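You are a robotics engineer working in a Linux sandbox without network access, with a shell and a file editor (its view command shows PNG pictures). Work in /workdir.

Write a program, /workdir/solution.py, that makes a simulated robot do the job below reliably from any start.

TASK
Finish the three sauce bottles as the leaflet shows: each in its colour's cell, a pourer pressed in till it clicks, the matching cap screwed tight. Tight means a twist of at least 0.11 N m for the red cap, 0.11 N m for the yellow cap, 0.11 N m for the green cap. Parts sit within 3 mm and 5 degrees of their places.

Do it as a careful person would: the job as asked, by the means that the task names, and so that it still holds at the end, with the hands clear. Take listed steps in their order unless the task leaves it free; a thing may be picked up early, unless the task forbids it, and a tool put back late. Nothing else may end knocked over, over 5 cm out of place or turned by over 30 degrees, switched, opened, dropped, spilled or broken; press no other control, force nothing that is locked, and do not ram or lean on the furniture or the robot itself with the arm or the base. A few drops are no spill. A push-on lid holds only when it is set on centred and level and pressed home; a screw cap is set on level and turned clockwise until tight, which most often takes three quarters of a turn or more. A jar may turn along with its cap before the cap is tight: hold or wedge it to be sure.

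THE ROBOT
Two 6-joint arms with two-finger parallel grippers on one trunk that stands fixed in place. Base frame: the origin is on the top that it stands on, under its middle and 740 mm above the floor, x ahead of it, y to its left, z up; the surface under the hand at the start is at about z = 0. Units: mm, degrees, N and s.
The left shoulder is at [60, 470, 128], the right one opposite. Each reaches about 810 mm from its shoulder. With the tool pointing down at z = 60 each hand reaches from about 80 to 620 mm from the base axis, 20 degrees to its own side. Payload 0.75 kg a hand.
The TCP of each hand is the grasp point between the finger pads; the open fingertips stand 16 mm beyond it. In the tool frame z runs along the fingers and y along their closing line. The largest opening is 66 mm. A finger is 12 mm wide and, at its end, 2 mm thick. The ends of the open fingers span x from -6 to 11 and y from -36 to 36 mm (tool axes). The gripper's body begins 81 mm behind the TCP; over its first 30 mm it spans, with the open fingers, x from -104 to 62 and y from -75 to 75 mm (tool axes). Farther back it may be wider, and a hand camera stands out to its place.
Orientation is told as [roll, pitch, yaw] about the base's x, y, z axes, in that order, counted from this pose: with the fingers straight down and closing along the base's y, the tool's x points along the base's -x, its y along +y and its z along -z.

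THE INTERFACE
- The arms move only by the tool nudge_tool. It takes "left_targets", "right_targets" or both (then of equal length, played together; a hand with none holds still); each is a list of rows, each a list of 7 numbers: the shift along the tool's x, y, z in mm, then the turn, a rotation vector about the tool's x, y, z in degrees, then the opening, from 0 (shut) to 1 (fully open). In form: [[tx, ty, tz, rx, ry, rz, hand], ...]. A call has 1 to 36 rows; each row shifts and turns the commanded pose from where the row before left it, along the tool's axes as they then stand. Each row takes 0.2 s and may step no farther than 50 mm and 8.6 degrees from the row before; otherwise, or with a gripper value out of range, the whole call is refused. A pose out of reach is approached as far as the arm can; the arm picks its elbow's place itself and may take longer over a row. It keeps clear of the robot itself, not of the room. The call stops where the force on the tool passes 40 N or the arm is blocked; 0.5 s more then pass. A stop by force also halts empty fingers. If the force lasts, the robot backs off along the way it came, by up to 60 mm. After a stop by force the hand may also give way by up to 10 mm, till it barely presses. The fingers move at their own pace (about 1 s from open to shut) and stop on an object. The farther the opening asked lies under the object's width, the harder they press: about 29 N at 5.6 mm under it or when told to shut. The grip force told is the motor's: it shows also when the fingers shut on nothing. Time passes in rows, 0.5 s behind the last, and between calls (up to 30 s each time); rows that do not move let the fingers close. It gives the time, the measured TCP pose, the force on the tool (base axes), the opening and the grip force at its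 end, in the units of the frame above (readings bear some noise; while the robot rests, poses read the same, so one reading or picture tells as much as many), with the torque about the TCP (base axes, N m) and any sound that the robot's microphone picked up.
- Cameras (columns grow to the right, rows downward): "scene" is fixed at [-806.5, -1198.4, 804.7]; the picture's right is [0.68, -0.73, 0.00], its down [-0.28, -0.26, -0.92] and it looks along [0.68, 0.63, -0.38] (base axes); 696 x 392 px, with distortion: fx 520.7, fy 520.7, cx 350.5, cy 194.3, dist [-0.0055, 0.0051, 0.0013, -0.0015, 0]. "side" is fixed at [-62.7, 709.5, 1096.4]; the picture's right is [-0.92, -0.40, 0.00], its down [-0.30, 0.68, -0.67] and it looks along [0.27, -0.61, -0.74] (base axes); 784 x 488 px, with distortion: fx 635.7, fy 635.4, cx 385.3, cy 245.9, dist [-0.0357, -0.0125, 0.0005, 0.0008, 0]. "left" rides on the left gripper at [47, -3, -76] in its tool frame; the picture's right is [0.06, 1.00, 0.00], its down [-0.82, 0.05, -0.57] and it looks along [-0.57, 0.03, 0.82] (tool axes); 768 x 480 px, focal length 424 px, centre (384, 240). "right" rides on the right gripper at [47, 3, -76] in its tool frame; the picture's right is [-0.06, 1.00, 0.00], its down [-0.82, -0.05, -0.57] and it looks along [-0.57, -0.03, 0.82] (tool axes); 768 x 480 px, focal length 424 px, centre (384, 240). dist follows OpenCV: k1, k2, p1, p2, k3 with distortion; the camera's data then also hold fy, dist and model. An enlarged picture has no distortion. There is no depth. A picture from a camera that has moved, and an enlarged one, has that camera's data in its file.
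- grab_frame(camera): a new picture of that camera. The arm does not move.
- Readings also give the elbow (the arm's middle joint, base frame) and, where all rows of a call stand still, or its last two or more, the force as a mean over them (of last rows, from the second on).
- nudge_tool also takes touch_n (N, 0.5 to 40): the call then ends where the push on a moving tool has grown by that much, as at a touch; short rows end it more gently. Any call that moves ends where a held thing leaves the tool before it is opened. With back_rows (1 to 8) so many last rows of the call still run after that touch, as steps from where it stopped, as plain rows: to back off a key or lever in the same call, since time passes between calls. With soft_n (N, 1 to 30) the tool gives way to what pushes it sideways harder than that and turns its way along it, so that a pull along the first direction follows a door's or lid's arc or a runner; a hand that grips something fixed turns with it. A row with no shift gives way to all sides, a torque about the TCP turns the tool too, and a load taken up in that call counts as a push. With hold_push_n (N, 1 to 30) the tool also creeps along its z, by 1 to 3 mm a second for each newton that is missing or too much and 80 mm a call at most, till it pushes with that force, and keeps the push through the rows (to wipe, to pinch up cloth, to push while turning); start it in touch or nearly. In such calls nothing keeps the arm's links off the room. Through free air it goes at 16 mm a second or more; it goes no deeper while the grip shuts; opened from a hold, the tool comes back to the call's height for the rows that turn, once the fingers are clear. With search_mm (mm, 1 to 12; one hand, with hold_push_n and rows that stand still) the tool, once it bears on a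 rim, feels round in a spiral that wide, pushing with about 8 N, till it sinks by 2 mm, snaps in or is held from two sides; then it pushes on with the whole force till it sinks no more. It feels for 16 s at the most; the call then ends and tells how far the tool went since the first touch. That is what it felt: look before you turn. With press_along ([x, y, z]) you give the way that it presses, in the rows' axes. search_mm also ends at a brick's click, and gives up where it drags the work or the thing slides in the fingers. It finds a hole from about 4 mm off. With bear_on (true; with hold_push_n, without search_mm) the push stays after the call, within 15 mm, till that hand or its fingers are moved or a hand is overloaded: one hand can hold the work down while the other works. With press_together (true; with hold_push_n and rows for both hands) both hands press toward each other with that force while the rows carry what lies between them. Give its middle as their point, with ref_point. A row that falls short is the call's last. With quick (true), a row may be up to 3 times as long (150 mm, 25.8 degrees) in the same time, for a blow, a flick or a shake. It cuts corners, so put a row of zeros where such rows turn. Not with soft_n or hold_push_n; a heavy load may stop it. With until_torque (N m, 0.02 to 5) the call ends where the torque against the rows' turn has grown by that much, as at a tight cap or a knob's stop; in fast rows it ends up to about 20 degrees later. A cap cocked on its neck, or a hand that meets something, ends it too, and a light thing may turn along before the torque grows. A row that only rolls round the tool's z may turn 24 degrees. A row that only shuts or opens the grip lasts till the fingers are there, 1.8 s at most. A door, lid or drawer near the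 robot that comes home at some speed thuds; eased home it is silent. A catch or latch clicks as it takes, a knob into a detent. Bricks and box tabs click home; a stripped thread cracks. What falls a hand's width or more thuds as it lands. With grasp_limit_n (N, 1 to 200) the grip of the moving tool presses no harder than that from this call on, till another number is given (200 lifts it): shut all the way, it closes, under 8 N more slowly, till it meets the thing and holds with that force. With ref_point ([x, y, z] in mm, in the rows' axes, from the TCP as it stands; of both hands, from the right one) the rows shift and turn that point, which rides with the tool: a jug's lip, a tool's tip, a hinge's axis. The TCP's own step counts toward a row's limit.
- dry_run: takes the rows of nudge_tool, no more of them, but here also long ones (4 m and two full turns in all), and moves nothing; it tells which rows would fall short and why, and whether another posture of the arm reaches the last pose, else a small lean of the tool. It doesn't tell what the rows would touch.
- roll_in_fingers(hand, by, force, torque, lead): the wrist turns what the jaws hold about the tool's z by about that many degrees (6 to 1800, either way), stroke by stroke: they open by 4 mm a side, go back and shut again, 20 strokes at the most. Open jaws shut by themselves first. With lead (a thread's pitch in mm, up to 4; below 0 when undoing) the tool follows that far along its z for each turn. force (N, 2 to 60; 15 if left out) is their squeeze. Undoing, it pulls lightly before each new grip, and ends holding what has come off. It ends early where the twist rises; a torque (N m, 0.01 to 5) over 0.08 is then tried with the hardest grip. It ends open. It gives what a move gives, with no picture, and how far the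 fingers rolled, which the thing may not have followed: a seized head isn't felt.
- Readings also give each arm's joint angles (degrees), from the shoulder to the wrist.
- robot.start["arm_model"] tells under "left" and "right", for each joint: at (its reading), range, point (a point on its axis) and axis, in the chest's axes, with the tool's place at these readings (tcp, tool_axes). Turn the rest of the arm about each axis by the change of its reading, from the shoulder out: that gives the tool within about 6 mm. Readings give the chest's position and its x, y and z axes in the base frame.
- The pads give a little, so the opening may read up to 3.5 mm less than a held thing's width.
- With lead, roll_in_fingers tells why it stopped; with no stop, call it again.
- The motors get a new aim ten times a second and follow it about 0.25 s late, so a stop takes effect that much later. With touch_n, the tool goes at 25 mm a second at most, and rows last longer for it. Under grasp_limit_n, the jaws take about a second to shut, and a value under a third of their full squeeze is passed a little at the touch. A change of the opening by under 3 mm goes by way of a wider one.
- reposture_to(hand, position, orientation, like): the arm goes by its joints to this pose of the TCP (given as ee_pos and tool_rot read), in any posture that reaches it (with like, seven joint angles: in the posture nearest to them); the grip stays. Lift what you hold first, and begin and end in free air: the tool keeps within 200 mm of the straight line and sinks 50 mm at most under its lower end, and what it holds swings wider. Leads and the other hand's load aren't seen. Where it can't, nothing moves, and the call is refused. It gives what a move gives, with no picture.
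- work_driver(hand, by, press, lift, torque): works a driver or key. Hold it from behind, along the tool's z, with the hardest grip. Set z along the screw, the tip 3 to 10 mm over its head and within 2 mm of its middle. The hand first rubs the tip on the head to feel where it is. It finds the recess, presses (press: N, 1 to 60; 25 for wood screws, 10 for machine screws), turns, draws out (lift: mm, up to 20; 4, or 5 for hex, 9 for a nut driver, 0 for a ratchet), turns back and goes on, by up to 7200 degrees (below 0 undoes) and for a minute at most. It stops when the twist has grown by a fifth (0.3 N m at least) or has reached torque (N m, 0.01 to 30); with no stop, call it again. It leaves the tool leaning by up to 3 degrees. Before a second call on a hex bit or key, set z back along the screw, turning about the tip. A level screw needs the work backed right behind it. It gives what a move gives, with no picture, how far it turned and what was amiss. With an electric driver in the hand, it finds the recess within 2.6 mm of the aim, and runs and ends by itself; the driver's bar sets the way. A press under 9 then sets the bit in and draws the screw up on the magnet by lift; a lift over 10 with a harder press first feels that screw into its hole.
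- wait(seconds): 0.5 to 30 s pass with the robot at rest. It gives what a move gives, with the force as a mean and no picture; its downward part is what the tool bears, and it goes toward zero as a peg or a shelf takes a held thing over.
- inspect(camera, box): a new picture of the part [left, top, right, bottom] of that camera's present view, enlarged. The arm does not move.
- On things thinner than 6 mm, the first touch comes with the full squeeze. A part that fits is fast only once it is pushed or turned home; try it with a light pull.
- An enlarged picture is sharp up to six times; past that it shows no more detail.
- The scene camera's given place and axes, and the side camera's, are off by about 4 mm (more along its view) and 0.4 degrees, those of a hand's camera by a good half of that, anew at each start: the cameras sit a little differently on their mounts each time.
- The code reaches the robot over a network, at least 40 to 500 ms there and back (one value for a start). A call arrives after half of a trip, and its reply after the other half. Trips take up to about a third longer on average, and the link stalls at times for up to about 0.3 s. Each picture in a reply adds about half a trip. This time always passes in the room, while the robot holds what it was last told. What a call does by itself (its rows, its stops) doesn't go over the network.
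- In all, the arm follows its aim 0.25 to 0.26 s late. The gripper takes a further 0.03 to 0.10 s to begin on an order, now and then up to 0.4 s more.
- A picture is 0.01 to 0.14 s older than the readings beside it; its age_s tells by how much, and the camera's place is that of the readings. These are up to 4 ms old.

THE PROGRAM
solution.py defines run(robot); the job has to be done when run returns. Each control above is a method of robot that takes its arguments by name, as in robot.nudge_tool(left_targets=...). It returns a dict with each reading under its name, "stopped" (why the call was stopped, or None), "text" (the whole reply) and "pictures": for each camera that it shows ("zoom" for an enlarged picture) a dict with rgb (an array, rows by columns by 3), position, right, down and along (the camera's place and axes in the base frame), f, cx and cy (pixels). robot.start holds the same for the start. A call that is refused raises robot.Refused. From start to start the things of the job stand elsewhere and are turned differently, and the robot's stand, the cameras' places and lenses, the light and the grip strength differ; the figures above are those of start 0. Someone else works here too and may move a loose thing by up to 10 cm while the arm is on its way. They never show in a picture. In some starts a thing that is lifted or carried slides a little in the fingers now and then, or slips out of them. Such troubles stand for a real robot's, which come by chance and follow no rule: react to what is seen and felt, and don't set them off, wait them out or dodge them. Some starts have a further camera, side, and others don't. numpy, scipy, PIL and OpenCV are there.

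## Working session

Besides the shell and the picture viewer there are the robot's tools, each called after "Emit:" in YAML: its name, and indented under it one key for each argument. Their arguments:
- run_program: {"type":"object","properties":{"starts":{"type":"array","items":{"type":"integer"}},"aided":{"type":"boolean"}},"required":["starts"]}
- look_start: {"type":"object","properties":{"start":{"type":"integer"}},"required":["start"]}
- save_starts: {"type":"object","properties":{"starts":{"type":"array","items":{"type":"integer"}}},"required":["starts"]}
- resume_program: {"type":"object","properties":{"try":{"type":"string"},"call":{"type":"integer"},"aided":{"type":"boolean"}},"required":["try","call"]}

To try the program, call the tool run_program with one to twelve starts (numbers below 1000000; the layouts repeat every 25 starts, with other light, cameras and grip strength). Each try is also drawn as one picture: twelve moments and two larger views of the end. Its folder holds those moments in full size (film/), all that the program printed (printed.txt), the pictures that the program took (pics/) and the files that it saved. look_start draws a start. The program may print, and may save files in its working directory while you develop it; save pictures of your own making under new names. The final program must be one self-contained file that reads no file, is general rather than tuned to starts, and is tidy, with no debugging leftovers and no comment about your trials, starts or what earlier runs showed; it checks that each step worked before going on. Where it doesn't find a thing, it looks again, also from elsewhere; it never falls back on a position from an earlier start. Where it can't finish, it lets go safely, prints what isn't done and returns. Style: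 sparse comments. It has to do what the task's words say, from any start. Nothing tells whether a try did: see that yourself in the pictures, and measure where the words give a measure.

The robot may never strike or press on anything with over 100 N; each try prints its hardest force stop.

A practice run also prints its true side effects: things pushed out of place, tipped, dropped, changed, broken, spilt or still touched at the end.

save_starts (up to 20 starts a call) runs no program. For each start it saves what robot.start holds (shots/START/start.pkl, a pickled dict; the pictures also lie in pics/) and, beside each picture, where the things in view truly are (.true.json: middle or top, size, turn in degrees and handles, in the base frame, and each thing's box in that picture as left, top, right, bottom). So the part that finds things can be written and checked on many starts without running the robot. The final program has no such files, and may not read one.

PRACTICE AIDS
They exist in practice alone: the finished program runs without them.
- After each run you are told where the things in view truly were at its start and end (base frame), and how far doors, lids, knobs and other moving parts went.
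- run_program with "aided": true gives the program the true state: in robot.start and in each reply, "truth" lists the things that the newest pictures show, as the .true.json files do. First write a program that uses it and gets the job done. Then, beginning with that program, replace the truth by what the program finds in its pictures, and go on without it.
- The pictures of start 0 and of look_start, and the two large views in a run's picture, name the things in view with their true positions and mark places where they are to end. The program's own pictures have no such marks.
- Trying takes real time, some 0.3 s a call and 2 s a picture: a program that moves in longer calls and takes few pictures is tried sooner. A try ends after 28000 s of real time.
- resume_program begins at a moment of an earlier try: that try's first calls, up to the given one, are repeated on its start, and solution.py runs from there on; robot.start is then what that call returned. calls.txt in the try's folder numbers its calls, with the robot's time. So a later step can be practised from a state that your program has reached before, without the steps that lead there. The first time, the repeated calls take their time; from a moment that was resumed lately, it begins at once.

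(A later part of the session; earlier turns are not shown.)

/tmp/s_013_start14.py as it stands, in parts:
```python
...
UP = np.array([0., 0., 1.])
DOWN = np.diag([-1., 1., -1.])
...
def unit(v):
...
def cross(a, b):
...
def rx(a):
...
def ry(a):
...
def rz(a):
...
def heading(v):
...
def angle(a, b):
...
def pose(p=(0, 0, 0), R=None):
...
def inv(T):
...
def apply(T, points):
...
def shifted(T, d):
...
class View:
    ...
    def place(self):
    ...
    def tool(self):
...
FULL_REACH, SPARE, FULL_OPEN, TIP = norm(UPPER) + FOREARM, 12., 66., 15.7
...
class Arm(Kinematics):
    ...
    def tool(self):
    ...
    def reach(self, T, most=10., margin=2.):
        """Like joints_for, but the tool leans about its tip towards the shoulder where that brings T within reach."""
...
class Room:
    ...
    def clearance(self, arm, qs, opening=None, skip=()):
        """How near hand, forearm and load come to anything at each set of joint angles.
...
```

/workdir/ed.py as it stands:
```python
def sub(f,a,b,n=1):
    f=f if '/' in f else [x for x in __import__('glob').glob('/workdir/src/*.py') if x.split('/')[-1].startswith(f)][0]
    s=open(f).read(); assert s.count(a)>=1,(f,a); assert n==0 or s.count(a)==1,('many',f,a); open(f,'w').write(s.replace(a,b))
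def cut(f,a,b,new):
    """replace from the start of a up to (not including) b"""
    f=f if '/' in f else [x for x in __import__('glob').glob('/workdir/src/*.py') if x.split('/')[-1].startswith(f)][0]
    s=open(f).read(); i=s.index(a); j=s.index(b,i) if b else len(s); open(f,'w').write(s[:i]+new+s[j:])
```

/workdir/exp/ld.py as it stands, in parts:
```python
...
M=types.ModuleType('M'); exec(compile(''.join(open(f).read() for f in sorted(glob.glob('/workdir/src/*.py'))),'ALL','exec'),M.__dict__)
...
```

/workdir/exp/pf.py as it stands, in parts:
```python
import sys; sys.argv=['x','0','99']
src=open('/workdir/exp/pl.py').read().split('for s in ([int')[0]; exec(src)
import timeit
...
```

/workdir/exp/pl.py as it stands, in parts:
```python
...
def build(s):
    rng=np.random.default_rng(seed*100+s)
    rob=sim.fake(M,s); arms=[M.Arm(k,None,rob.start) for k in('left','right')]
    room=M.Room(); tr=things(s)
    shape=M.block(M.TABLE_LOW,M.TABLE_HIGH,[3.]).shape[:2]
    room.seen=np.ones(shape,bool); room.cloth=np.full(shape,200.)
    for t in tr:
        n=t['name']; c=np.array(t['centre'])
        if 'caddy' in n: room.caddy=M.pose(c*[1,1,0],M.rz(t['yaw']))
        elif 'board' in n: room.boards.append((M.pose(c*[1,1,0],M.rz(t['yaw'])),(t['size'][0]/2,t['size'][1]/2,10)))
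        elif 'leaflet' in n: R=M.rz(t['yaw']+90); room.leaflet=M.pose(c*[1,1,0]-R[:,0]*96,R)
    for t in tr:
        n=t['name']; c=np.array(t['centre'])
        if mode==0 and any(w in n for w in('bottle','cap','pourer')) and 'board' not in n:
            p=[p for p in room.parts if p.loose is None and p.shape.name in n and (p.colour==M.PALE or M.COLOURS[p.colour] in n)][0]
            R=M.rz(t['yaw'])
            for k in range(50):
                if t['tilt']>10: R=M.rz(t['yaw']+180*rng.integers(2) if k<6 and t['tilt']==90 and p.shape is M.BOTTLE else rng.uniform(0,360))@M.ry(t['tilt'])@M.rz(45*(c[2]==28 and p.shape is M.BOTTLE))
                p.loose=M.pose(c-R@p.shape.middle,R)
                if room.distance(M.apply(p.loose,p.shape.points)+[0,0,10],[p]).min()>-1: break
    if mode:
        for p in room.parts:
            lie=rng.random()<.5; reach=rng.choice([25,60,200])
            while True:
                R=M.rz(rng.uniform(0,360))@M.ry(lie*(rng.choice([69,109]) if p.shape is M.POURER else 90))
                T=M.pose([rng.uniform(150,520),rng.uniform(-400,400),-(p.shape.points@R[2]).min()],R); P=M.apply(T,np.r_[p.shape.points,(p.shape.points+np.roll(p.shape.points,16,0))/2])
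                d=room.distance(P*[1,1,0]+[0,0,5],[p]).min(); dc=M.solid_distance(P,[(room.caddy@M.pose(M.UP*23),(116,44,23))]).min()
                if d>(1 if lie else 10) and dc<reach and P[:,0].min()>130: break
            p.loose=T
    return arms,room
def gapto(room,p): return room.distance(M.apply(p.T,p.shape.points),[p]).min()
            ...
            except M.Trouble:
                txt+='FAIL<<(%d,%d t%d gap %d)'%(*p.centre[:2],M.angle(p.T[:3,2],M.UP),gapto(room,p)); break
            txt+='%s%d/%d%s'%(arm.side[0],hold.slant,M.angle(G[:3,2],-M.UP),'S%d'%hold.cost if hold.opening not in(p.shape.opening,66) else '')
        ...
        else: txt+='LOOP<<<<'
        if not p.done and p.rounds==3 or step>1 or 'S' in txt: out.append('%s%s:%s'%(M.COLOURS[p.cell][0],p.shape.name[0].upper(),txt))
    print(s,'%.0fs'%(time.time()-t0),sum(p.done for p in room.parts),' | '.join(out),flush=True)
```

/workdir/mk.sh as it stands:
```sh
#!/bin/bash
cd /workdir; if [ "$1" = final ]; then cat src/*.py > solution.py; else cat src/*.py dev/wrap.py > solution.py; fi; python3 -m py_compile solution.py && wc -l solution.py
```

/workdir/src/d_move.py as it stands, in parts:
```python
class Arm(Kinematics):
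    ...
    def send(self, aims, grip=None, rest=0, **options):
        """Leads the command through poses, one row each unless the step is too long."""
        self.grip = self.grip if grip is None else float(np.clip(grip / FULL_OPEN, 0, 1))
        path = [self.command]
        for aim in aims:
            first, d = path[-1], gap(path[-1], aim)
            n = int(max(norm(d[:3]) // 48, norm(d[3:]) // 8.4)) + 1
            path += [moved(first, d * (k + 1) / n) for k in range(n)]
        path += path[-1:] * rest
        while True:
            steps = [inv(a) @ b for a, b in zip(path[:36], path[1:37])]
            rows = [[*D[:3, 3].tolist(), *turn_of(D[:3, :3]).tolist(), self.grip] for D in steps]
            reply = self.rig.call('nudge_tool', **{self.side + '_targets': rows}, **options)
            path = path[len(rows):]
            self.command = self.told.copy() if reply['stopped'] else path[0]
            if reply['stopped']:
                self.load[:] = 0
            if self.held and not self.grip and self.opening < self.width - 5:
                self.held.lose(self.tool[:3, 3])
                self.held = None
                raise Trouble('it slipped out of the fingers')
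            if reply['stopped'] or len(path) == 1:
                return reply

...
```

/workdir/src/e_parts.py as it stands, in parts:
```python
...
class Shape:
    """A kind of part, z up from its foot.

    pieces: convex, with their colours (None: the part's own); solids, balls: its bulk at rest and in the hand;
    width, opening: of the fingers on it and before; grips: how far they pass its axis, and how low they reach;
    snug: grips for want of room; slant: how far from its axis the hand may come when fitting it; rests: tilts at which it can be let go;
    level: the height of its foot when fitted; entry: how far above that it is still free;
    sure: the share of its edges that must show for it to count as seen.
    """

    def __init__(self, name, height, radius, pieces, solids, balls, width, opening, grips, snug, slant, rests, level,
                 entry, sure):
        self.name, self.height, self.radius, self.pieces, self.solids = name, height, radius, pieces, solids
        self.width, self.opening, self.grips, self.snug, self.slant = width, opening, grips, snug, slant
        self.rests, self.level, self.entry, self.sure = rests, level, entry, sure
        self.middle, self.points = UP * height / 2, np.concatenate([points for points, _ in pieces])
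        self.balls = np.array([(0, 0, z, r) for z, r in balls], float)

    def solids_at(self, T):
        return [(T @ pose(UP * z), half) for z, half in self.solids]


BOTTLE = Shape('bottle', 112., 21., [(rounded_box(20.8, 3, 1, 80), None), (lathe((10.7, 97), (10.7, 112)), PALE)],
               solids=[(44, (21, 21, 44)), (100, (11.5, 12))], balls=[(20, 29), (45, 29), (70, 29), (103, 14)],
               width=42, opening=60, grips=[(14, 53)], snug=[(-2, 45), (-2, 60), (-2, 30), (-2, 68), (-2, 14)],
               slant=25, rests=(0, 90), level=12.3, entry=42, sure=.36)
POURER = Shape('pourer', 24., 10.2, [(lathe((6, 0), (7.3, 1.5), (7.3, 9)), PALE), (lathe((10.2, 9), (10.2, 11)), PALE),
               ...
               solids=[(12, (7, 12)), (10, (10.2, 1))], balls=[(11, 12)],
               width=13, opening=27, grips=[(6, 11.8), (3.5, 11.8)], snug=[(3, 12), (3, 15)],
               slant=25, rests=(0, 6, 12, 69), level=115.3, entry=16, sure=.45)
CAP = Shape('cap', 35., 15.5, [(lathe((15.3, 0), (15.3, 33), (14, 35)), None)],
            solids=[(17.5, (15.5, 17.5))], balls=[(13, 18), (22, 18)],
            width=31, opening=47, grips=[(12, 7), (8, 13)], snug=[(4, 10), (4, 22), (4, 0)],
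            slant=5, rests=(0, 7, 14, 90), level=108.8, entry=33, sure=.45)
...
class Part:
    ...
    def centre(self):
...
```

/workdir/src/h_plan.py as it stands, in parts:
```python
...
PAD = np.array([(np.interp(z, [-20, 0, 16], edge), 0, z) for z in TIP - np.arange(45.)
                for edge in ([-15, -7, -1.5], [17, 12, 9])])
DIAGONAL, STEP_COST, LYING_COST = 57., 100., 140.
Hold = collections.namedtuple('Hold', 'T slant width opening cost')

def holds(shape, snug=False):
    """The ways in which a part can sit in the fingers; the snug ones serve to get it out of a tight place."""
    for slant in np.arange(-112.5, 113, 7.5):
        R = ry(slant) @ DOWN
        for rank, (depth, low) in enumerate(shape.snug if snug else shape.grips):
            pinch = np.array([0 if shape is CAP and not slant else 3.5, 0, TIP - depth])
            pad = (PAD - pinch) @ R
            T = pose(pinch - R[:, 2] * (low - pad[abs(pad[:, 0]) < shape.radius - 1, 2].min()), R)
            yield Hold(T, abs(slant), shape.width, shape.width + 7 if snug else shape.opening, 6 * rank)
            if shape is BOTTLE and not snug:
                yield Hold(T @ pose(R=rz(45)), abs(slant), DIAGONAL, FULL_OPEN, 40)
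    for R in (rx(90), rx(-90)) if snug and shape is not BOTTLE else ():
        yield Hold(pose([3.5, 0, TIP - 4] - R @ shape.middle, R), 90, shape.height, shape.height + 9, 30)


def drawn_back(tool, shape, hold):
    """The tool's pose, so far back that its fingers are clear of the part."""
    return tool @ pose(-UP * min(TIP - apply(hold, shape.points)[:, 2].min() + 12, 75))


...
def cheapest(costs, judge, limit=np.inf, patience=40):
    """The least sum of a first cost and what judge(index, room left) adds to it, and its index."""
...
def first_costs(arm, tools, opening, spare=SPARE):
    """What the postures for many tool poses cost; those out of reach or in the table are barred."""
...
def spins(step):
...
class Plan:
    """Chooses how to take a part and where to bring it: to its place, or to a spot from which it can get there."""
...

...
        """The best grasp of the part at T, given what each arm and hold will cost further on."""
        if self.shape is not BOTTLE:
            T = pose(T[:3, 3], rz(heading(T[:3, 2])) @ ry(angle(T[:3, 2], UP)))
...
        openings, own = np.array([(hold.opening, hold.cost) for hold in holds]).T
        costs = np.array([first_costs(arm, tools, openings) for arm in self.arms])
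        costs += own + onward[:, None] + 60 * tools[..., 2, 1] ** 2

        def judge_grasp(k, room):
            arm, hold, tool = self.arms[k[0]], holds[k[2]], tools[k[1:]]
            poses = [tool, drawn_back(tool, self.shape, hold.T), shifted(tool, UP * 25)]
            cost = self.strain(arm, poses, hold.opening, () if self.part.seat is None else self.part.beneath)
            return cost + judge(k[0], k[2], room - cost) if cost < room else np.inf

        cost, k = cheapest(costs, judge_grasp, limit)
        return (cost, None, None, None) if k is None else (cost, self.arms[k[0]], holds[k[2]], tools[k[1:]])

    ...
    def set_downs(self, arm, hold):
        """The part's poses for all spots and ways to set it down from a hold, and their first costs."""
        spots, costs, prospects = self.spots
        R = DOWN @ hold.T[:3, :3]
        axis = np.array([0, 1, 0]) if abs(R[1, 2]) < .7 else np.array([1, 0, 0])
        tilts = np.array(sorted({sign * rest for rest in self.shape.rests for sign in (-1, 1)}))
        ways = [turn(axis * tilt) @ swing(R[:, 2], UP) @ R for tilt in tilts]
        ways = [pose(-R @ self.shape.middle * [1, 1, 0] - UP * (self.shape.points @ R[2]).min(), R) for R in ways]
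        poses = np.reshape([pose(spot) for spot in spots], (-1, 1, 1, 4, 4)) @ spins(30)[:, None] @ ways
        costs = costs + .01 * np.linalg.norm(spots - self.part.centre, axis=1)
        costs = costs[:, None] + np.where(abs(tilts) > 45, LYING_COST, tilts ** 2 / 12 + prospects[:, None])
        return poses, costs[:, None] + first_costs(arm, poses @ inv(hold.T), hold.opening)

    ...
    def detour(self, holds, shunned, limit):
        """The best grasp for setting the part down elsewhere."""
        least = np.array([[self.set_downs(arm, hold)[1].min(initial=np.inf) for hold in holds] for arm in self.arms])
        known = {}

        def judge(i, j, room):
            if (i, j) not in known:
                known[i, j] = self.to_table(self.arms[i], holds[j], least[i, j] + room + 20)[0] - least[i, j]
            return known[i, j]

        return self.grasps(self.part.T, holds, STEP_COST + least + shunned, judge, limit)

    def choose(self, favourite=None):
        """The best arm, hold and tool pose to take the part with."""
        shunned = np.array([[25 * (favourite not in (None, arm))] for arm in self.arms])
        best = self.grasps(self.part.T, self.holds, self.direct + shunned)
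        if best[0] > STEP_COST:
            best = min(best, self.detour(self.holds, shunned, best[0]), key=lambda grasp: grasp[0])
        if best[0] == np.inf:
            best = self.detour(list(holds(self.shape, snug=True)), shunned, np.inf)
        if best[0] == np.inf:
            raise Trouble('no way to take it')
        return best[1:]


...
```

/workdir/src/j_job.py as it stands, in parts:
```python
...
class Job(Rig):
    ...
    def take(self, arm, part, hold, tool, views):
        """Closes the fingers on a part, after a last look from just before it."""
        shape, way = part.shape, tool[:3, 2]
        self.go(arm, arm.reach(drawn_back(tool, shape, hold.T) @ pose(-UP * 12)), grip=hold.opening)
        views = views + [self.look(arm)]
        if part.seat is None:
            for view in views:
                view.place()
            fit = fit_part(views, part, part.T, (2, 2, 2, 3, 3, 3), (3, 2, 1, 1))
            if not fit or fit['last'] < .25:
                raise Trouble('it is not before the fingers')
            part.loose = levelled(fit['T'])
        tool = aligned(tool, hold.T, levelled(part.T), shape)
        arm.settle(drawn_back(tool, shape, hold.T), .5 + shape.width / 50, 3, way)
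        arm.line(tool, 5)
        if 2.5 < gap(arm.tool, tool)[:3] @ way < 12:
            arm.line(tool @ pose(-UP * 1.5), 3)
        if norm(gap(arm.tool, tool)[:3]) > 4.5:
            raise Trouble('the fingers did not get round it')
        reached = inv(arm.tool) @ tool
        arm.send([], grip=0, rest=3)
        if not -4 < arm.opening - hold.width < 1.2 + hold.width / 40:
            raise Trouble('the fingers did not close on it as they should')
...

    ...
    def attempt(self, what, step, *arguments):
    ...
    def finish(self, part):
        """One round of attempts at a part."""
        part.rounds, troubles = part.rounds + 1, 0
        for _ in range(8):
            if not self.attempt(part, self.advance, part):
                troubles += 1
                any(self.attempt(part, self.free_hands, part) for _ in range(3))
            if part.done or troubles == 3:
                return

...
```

View /workdir/v/a.png

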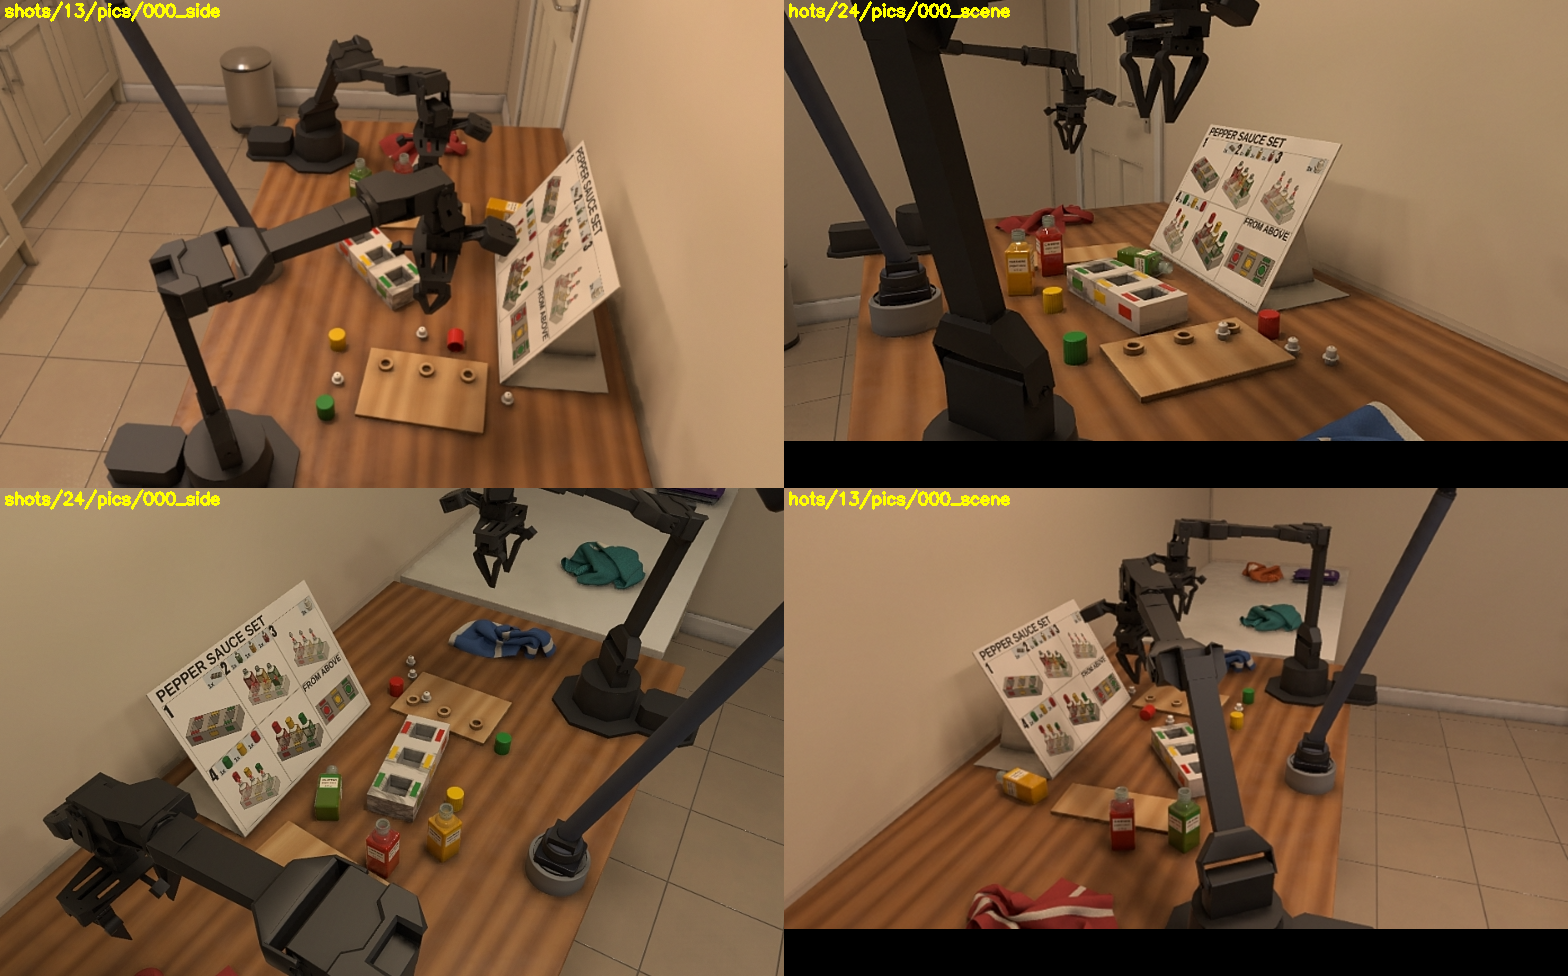

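```bash
cd /workdir; cat > exp/pl2.py <<'E'
import sys; sys.argv=['',0,0]
from pl import *
arms,room=build(13); p=[p for p in room.parts if p.shape is M.BOTTLE and p.cell==M.YELLOW][0]
print(p.T[:3,2],p.centre,room.leaflet[:3,3])
plan=M.Plan(arms,p); arm=arms[0]
for snug in (False,True):
  for hold in M.holds(p.shape,snug):
    for S in plan.spins:
        T=M.pose(p.T[:3,3],p.T[:3,:3]); tool=T@S@M.inv(hold.T); c=M.first_costs(arm,tool[None],hold.opening)[0]
        if c<np.inf and hold.cost in(0,12,24):
            poses=[tool,M.drawn_back(tool,p.shape,hold.T),M.shifted(tool,M.UP*25)]; qs=[arm.reach(T) for T in poses]
            print(snug,hold.cost,hold.T[:3,2],'c %d'%c,tool[:3,0],None if any(q is None for q in qs) else room.clearance(arm,qs,hold.opening,(p,)).round())
E
OMP_NUM_THREADS=1 python3 exp/pl2.py | head -70
```

```text
[0.88 0.47 0.  ] [550. 209.  21.] [504.06 -58.65   0.  ]
False 0 [0.92 0.   0.38] c 8 [0.82 0.43 0.38] [-22.  -6. -20.]
False 0 [0.97 0.   0.26] c 5 [0.85 0.45 0.26] [-21.  -6. -16.]
False 0 [0.99 0.   0.13] c 3 [0.88 0.46 0.13] [-25. -15. -16.]
False 0 [ 1.  0. -0.] c 2 [0.88 0.47 0.  ] [-28.  -9. -18.]
False 0 [ 0.99  0.   -0.13] c 8 [ 0.88  0.46 -0.13] [-23. -17. -23.]
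False 0 [-0.99  0.   -0.13] c 7 [-0.88 -0.46  0.13] [-19. -15. -19.]
False 0 [-1.  0. -0.] c 1 [-0.88 -0.47  0.  ] [-23. -15. -23.]
False 0 [-0.99  0.    0.13] c 1 [-0.88 -0.46 -0.13] [-28. -12. -19.]
False 0 [-0.97  0.    0.26] c 4 [-0.85 -0.45 -0.26] [-26. -11. -17.]
False 0 [-0.92  0.    0.38] c 7 [-0.82 -0.43 -0.38] [-23.  -7. -18.]
True 0 [0.92 0.   0.38] c 8 [0.82 0.43 0.38] [-21.   3. -10.]
True 12 [0.92 0.   0.38] c 8 [0.82 0.43 0.38] [-9. 11. -8.]
True 24 [0.92 0.   0.38] c 8 [0.82 0.43 0.38] [-11.  13.  -0.]
True 0 [0.97 0.   0.26] c 5 [0.85 0.45 0.26] [-25.  -5. -15.]
True 12 [0.97 0.   0.26] c 5 [0.85 0.45 0.26] [-15.  -1.  -7.]
True 24 [0.97 0.   0.26] c 5 [0.85 0.45 0.26] [-14.   9.  -4.]
True 0 [0.99 0.   0.13] c 3 [0.88 0.46 0.13] [-20. -13. -20.]
True 12 [0.99 0.   0.13] c 3 [0.88 0.46 0.13] [-22.  -6. -11.]
True 24 [0.99 0.   0.13] c 3 [0.88 0.46 0.13] [-12.  -0.  -8.]
True 0 [ 1.  0. -0.] c 2 [0.88 0.47 0.  ] [-15. -15. -15.]
True 12 [ 1.  0. -0.] c 2 [0.88 0.47 0.  ] [-22. -17. -19.]
True 24 [ 1.  0. -0.] c 2 [0.88 0.47 0.  ] [-18.  -9.  -9.]
True 0 [ 0.99  0.   -0.13] c 5 [ 0.88  0.46 -0.13] [-18.  -7.  -9.]
True 12 [ 0.99  0.   -0.13] c 3 [ 0.88  0.46 -0.13] [-17. -15. -17.]
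True 24 [ 0.99  0.   -0.13] c 3 [ 0.88  0.46 -0.13] [-25. -15. -16.]
True 0 [ 0.97  0.   -0.26] c 19 [ 0.85  0.45 -0.26] [-23. -10. -14.]
True 12 [ 0.97  0.   -0.26] c 10 [ 0.85  0.45 -0.26] [-15.  -5. -12.]
True 24 [ 0.97  0.   -0.26] c 5 [ 0.85  0.45 -0.26] [-20. -14. -20.]
True 24 [ 0.92  0.   -0.38] c 17 [ 0.82  0.43 -0.38] [-14.   0. -14.]
True 24 [-0.92  0.   -0.38] c 20 [-0.82 -0.43  0.38] [-25.  -3. -13.]
True 12 [-0.97  0.   -0.26] c 11 [-0.85 -0.45  0.26] [-25. -11. -15.]
True 24 [-0.97  0.   -0.26] c 5 [-0.85 -0.45  0.26] [-14.  -8. -14.]
True 0 [-0.99  0.   -0.13] c 5 [-0.88 -0.46  0.13] [-24. -16. -17.]
True 12 [-0.99  0.   -0.13] c 1 [-0.88 -0.46  0.13] [-16.  -9. -11.]
True 24 [-0.99  0.   -0.13] c 1 [-0.88 -0.46  0.13] [-19. -17. -19.]
True 0 [-1.  0. -0.] c 1 [-0.88 -0.47  0.  ] [-19.  -9.  -9.]
True 12 [-1.  0. -0.] c 1 [-0.88 -0.47  0.  ] [-17. -17. -17.]
True 24 [-1.  0. -0.] c 1 [-0.88 -0.47  0.  ] [-25. -13. -15.]
True 0 [-0.99  0.    0.13] c 2 [-0.88 -0.46 -0.13] [-15. -17. -15.]
True 12 [-0.99  0.    0.13] c 2 [-0.88 -0.46 -0.13] [-22. -10. -18.]
True 24 [-0.99  0.    0.13] c 2 [-0.88 -0.46 -0.13] [-17.  -4.  -9.]
True 0 [-0.97  0.    0.26] c 4 [-0.85 -0.45 -0.26] [-20.  -4. -20.]
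True 12 [-0.97  0.    0.26] c 4 [-0.85 -0.45 -0.26] [-20.  -3.  -9.]
True 24 [-0.97  0.    0.26] c 4 [-0.85 -0.45 -0.26] [-12.   7.  -5.]
True 0 [-0.92  0.    0.38] c 7 [-0.82 -0.43 -0.38] [-25.   2. -14.]
True 12 [-0.92  0.    0.38] c 7 [-0.82 -0.43 -0.38] [-13.   9.  -8.]
True 24 [-0.92  0.    0.38] c 7 [-0.82 -0.43 -0.38] [-12.  14.  -1.]
```

```bash
cd /workdir; python3 - <<'E'
from ed import *
sub('h','for slant in np.arange(-112.5, 113, 7.5):','for slant in np.arange(-150, 151, 15) if snug else np.arange(-112.5, 113, 7.5):')
sub('/workdir/exp/pl.py',".min()>-1: break",".min()>(-6 if k<6 else -1): break")
sub('/workdir/exp/pl.py',"    for t in tr:\n        n=t['name']; c=np.array(t['centre'])\n        if mode==0","    if room.leaflet is None: room.leaflet=M.pose([504,0,0])\n    for t in tr:\n        n=t['name']; c=np.array(t['centre'])\n        if mode==0")
sub('/workdir/exp/pl.py',"txt+='FAIL<<(%d,%d t%d gap %d)'%(*p.centre[:2],M.angle(p.T[:3,2],M.UP),gapto(room,p)); break","""keep=[(o,o.loose,o.seat) for o in room.parts if o is not p]
                for o,_,_ in keep: o.loose=o.seat=None
                try: M.Plan(arms,p).choose(); alone='ALONE-OK'
                except M.Trouble: alone=''
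                for o,a,b in keep: o.loose,o.seat=a,b
                L=M.inv(room.caddy)@p.T
                txt+='FAIL<<(%d,%d t%d gap %d; local %d,%d h%d %s)'%(*p.centre[:2],M.angle(p.T[:3,2],M.UP),gapto(room,p),*M.apply(L,p.shape.middle)[:2],M.heading(L[:3,2]),alone); p.rounds=3; break""")
sub('/workdir/exp/pl.py',"if not p.done and p.rounds==3 or step>1 or 'S' in txt:","if not p.done and p.rounds==3 or (step>1 or 'S' in txt) and not mode or step>2:")
E
export OMP_NUM_THREADS=1; python3 exp/pl.py 0 0 13; (nohup python3 exp/pl.py 1 1 0 1 2 3 4 5 6 7 8 9 > /tmp/p1.log 2>&1 &); (nohup python3 exp/pl.py 1 1 10 11 12 13 14 15 16 17 18 19 > /tmp/p2.log 2>&1 &); sleep 520; cat /tmp/p1.log /tmp/p2.log
```

```text
13 16s 9 
Traceback (most recent call last):
  File "/workdir/exp/pl.py", line 46, in <module>
    try: arm,hold,G=plan.choose()
                    ~~~~~~~~~~~^^
  File "ALL", line 1426, in choose
M.Trouble: no way to take it

During handling of the above exception, another exception occurred:

Traceback (most recent call last):
  File "/workdir/exp/pl.py", line 50, in <module>
    try: M.Plan(arms,p).choose(); alone='ALONE-OK'
         ~~~~~~^^^^^^^^
  File "ALL", line 1303, in __init__
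  File "ALL", line 802, in home
  File "ALL", line 96, in apply
TypeError: 'NoneType' object is not subscriptable
Traceback (most recent call last):
  File "/workdir/exp/pl.py", line 46, in <module>
    try: arm,hold,G=plan.choose()
                    ~~~~~~~~~~~^^
  File "ALL", line 1426, in choose
M.Trouble: no way to take it

During handling of the above exception, another exception occurred:

Traceback (most recent call last):
  File "/workdir/exp/pl.py", line 50, in <module>
    try: M.Plan(arms,p).choose(); alone='ALONE-OK'
         ~~~~~~^^^^^^^^
  File "ALL", line 1303, in __init__
  File "ALL", line 802, in home
  File "ALL", line 96, in apply
TypeError: 'NoneType' object is not subscriptable
```

```bash
cd /workdir; python3 - <<'E'
from ed import *
sub('/workdir/exp/pl.py',"""keep=[(o,o.loose,o.seat) for o in room.parts if o is not p]
                for o,_,_ in keep: o.loose=o.seat=None
                try: M.Plan(arms,p).choose(); alone='ALONE-OK'
                except M.Trouble: alone=''
                for o,a,b in keep: o.loose,o.seat=a,b""","""keep=[(o,o.loose,o.seat,o.done) for o in room.parts if o is not p]; alone=''
                for which,tag in((lambda o:o.seat is not None,'EMPTY-OK'),(lambda o:True,'ALONE-OK')):
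                    for o,*_ in keep:
                        if which(o): o.loose=o.seat=None; o.done=False
                    try: M.Plan(arms,p).choose(); alone=tag; break
                    except M.Trouble: pass
                for o,a,b,c in keep: o.loose,o.seat,o.done=a,b,c""")
E
export OMP_NUM_THREADS=1; (nohup python3 exp/pl.py 1 1 0 1 2 3 4 5 6 7 8 9 > /tmp/p1.log 2>&1 &); (nohup python3 exp/pl.py 1 1 10 11 12 13 14 15 16 17 18 19 > /tmp/p2.log 2>&1 &); sleep 570; cat /tmp/p1.log /tmp/p2.log
```

```text
0 108s 7 gP:FAIL<<(503,213 t109 gap 25; local -166,-176 h75 )
1 34s 9 
2 47s 9 
3 44s 7 yP:FAIL<<(328,-133 t109 gap 5; local 133,-1 h-173 )
4 78s 5 yP:FAIL<<(172,39 t109 gap 20; local 64,-77 h95 ) | gP:FAIL<<(319,91 t109 gap 4; local -90,-73 h-66 ALONE-OK)
5 44s 9 
6 24s 6 yB:FAIL<<(386,204 t90 gap 1; local -84,76 h168 )
7 54s 5 rP:FAIL<<(371,-96 t109 gap 6; local 16,61 h157 ) | yP:FAIL<<(365,29 t109 gap 1; local -109,55 h-6 )
8 78s 5 rP:FAIL<<(456,104 t109 gap 12; local -153,-62 h-62 ALONE-OK) | gP:FAIL<<(439,45 t109 gap 5; local -133,-4 h36 )
9 51s 9 
10 111s 7 gP:FAIL<<(323,-11 t109 gap 7; local -35,63 h-62 )
11 75s 9 
12 106s 5 yP:FAIL<<(467,-199 t108 gap 10; local 107,63 h-159 ) | gP:FAIL<<(308,-118 t109 gap 16; local -9,-70 h147 )
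13 63s 9 
14 59s 3 rP:FAIL<<(278,-120 t109 gap 13; local 140,-31 h-131 ) | yP:FAIL<<(367,102 t69 gap 3; local -82,57 h17 ALONE-OK) | gP:FAIL<<(400,145 t109 gap 31; local -125,90 h-133 EMPTY-OK)
15 44s 6 gP:FAIL<<(439,5 t108 gap 29; local 158,-18 h151 ) | yC:FAIL<<(467,-172 t90 gap 6; local -9,-85 h69 EMPTY-OK)
16 72s 9 
```

```bash
cd /workdir; pkill -f exp/pl.py; python3 - <<'E'
from ed import *
cut('h','def holds(shape, snug','def drawn_back','''def holds(shape):
    """The ways in which a part can sit in the fingers."""
    for slant in np.arange(-112.5, 113, 7.5):
        R = ry(slant) @ DOWN
        for rank, (depth, low) in enumerate(shape.grips):
            pinch = np.array([0 if shape is CAP and not slant else 3.5, 0, TIP - depth])
            pad = (PAD - pinch) @ R
            T = pose(pinch - R[:, 2] * (low - pad[abs(pad[:, 0]) < shape.radius - 1, 2].min()), R)
            yield Hold(T, abs(slant), shape.width, shape.opening, 6 * rank)
            if shape is BOTTLE:
                yield Hold(T @ pose(R=rz(45)), abs(slant), DIAGONAL, FULL_OPEN, 40)


def snug_holds(shape):
    """Holds by the fingers' ends that serve to get a part out of a tight place."""
    if shape is BOTTLE:
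        ways = [(rz(roll), 42 + abs(roll) / 2, -2, at, abs(roll) + abs(at - 50) / 2)
                for roll in (0, -18, 18) for at in (12, 30, 50, 66, 76)]
    else:
        ways = [(rx(skewed), np.ptp(shape.points @ rx(skewed)[1]), 2.5, shape.middle[2], 30 * (skewed % 90 > 0))
                for skewed in (0, -20, 20, -45, 45, -70, 70, 90)]
    for slant, (R, width, depth, at, cost) in itertools.product(range(-180, 180, 15), ways):
        R = ry(slant) @ DOWN @ R
        yield Hold(pose([3.5, 0, TIP - depth] - R[:, 2] * at, R), 90, width, width + 7, cost)


''')
sub('h','list(holds(self.shape, snug=True))','list(snug_holds(self.shape))')
sub('h','axis = np.array([0, 1, 0]) if abs(R[1, 2]) < .7 else np.array([1, 0, 0])','axis = unit(cross(UP, R[:, 2])) if abs(R[2, 2]) < .99 else np.array([0, 1, 0])')
sub('e','''    snug: grips for want of room; slant: how far''','''    slant: how far''')
sub('e','''width, opening, grips, snug, slant, rests, level,
                 entry, sure):''','''width, opening, grips, slant, rests, level,
                 entry, sure):''')
sub('e','self.width, self.opening, self.grips, self.snug, self.slant = width, opening, grips, snug, slant','self.width, self.opening, self.grips, self.slant = width, opening, grips, slant')
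sub('e','snug=[(-2, 45), (-2, 60), (-2, 30), (-2, 68), (-2, 14)],\n               ','')
sub('e',' snug=[(3, 12), (3, 15)],','')
sub('e',' snug=[(4, 10), (4, 22), (4, 0)],','')
sub('d','self.opening < self.width - 5','self.opening < self.held.shape.width - 5')
sub('j','if not -4 < arm.opening - hold.width < 1.2 + hold.width / 40:','if not shape.width - 4 < arm.opening < 1.025 * hold.width + 1.2:')
sub('h','''        least = np.array([[self.set_downs(arm, hold)[1].min(initial=np.inf) for hold in holds] for arm in self.arms])
''','''        usable = np.isfinite(self.first_grasps(self.part.T, holds)[1]).any(1)
        least = np.array([[self.set_downs(arm, hold)[1].min(initial=np.inf) if usable[i, j] else np.inf
                           for j, hold in enumerate(holds)] for i, arm in enumerate(self.arms)])
''')
cut('h','    def grasps(self','        def judge_grasp','''    def first_grasps(self, T, holds):
        """The tool's poses for all holds round a part at T, and their first costs for each arm."""
        if self.shape is not BOTTLE:
            T = pose(T[:3, 3], rz(heading(T[:3, 2])) @ ry(angle(T[:3, 2], UP)))
        tools = T @ self.spins[:, None] @ np.array([inv(hold.T) for hold in holds])
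        openings, own = np.array([(hold.opening, hold.cost) for hold in holds]).T
        costs = np.array([first_costs(arm, tools, openings) for arm in self.arms])
        return tools, costs + own + 60 * tools[..., 2, 1] ** 2

    def grasps(self, T, holds, onward, judge=lambda *_: 0, limit=np.inf):
        """The best grasp of the part at T, given what each arm and hold will cost further on."""
        tools, costs = self.first_grasps(T, holds)

''')
sub('h','cheapest(costs, judge_grasp, limit)','cheapest(costs + onward[:, None], judge_grasp, limit)')
E
export OMP_NUM_THREADS=1; (nohup python3 exp/pl.py 1 1 0 3 4 6 7 > /tmp/p1.log 2>&1 &); (nohup python3 exp/pl.py 1 1 8 10 12 14 15 > /tmp/p2.log 2>&1 &); sleep 400; cat /tmp/p1.log /tmp/p2.log
```

```text
0 107s 9 
3 50s 9 
4 81s 7 yP:FAIL<<(172,39 t109 gap 20; local 64,-77 h95 EMPTY-OK)
6 29s 9 
7 59s 7 yP:FAIL<<(365,29 t109 gap 1; local -109,55 h-6 )
8 100s 7 gP:FAIL<<(439,45 t109 gap 5; local -133,-4 h36 )
10 90s 7 gP:FAIL<<(323,-11 t109 gap 7; local -35,63 h-62 ALONE-OK)
12 115s 7 yP:FAIL<<(467,-199 t108 gap 10; local 107,63 h-159 )
14 48s 9 
```

```bash
cd /workdir; cat /tmp/p2.log | tail -1; pkill -f exp/pl.py; python3 - <<'E'
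from ed import *
sub('j','''        part.rounds, troubles = part.rounds + 1, 0
''','''        part.rounds, troubles = part.rounds + 1, 0
        if part.rounds > 1 and part.loose is not None and part.seat is None:
            self.attempt('survey', self.survey)
''')
E
./mk.sh
```

```text
15 58s 8 yC:FAIL<<(467,-172 t90 gap 6; local -9,-85 h69 EMPTY-OK)
2062 solution.py
```

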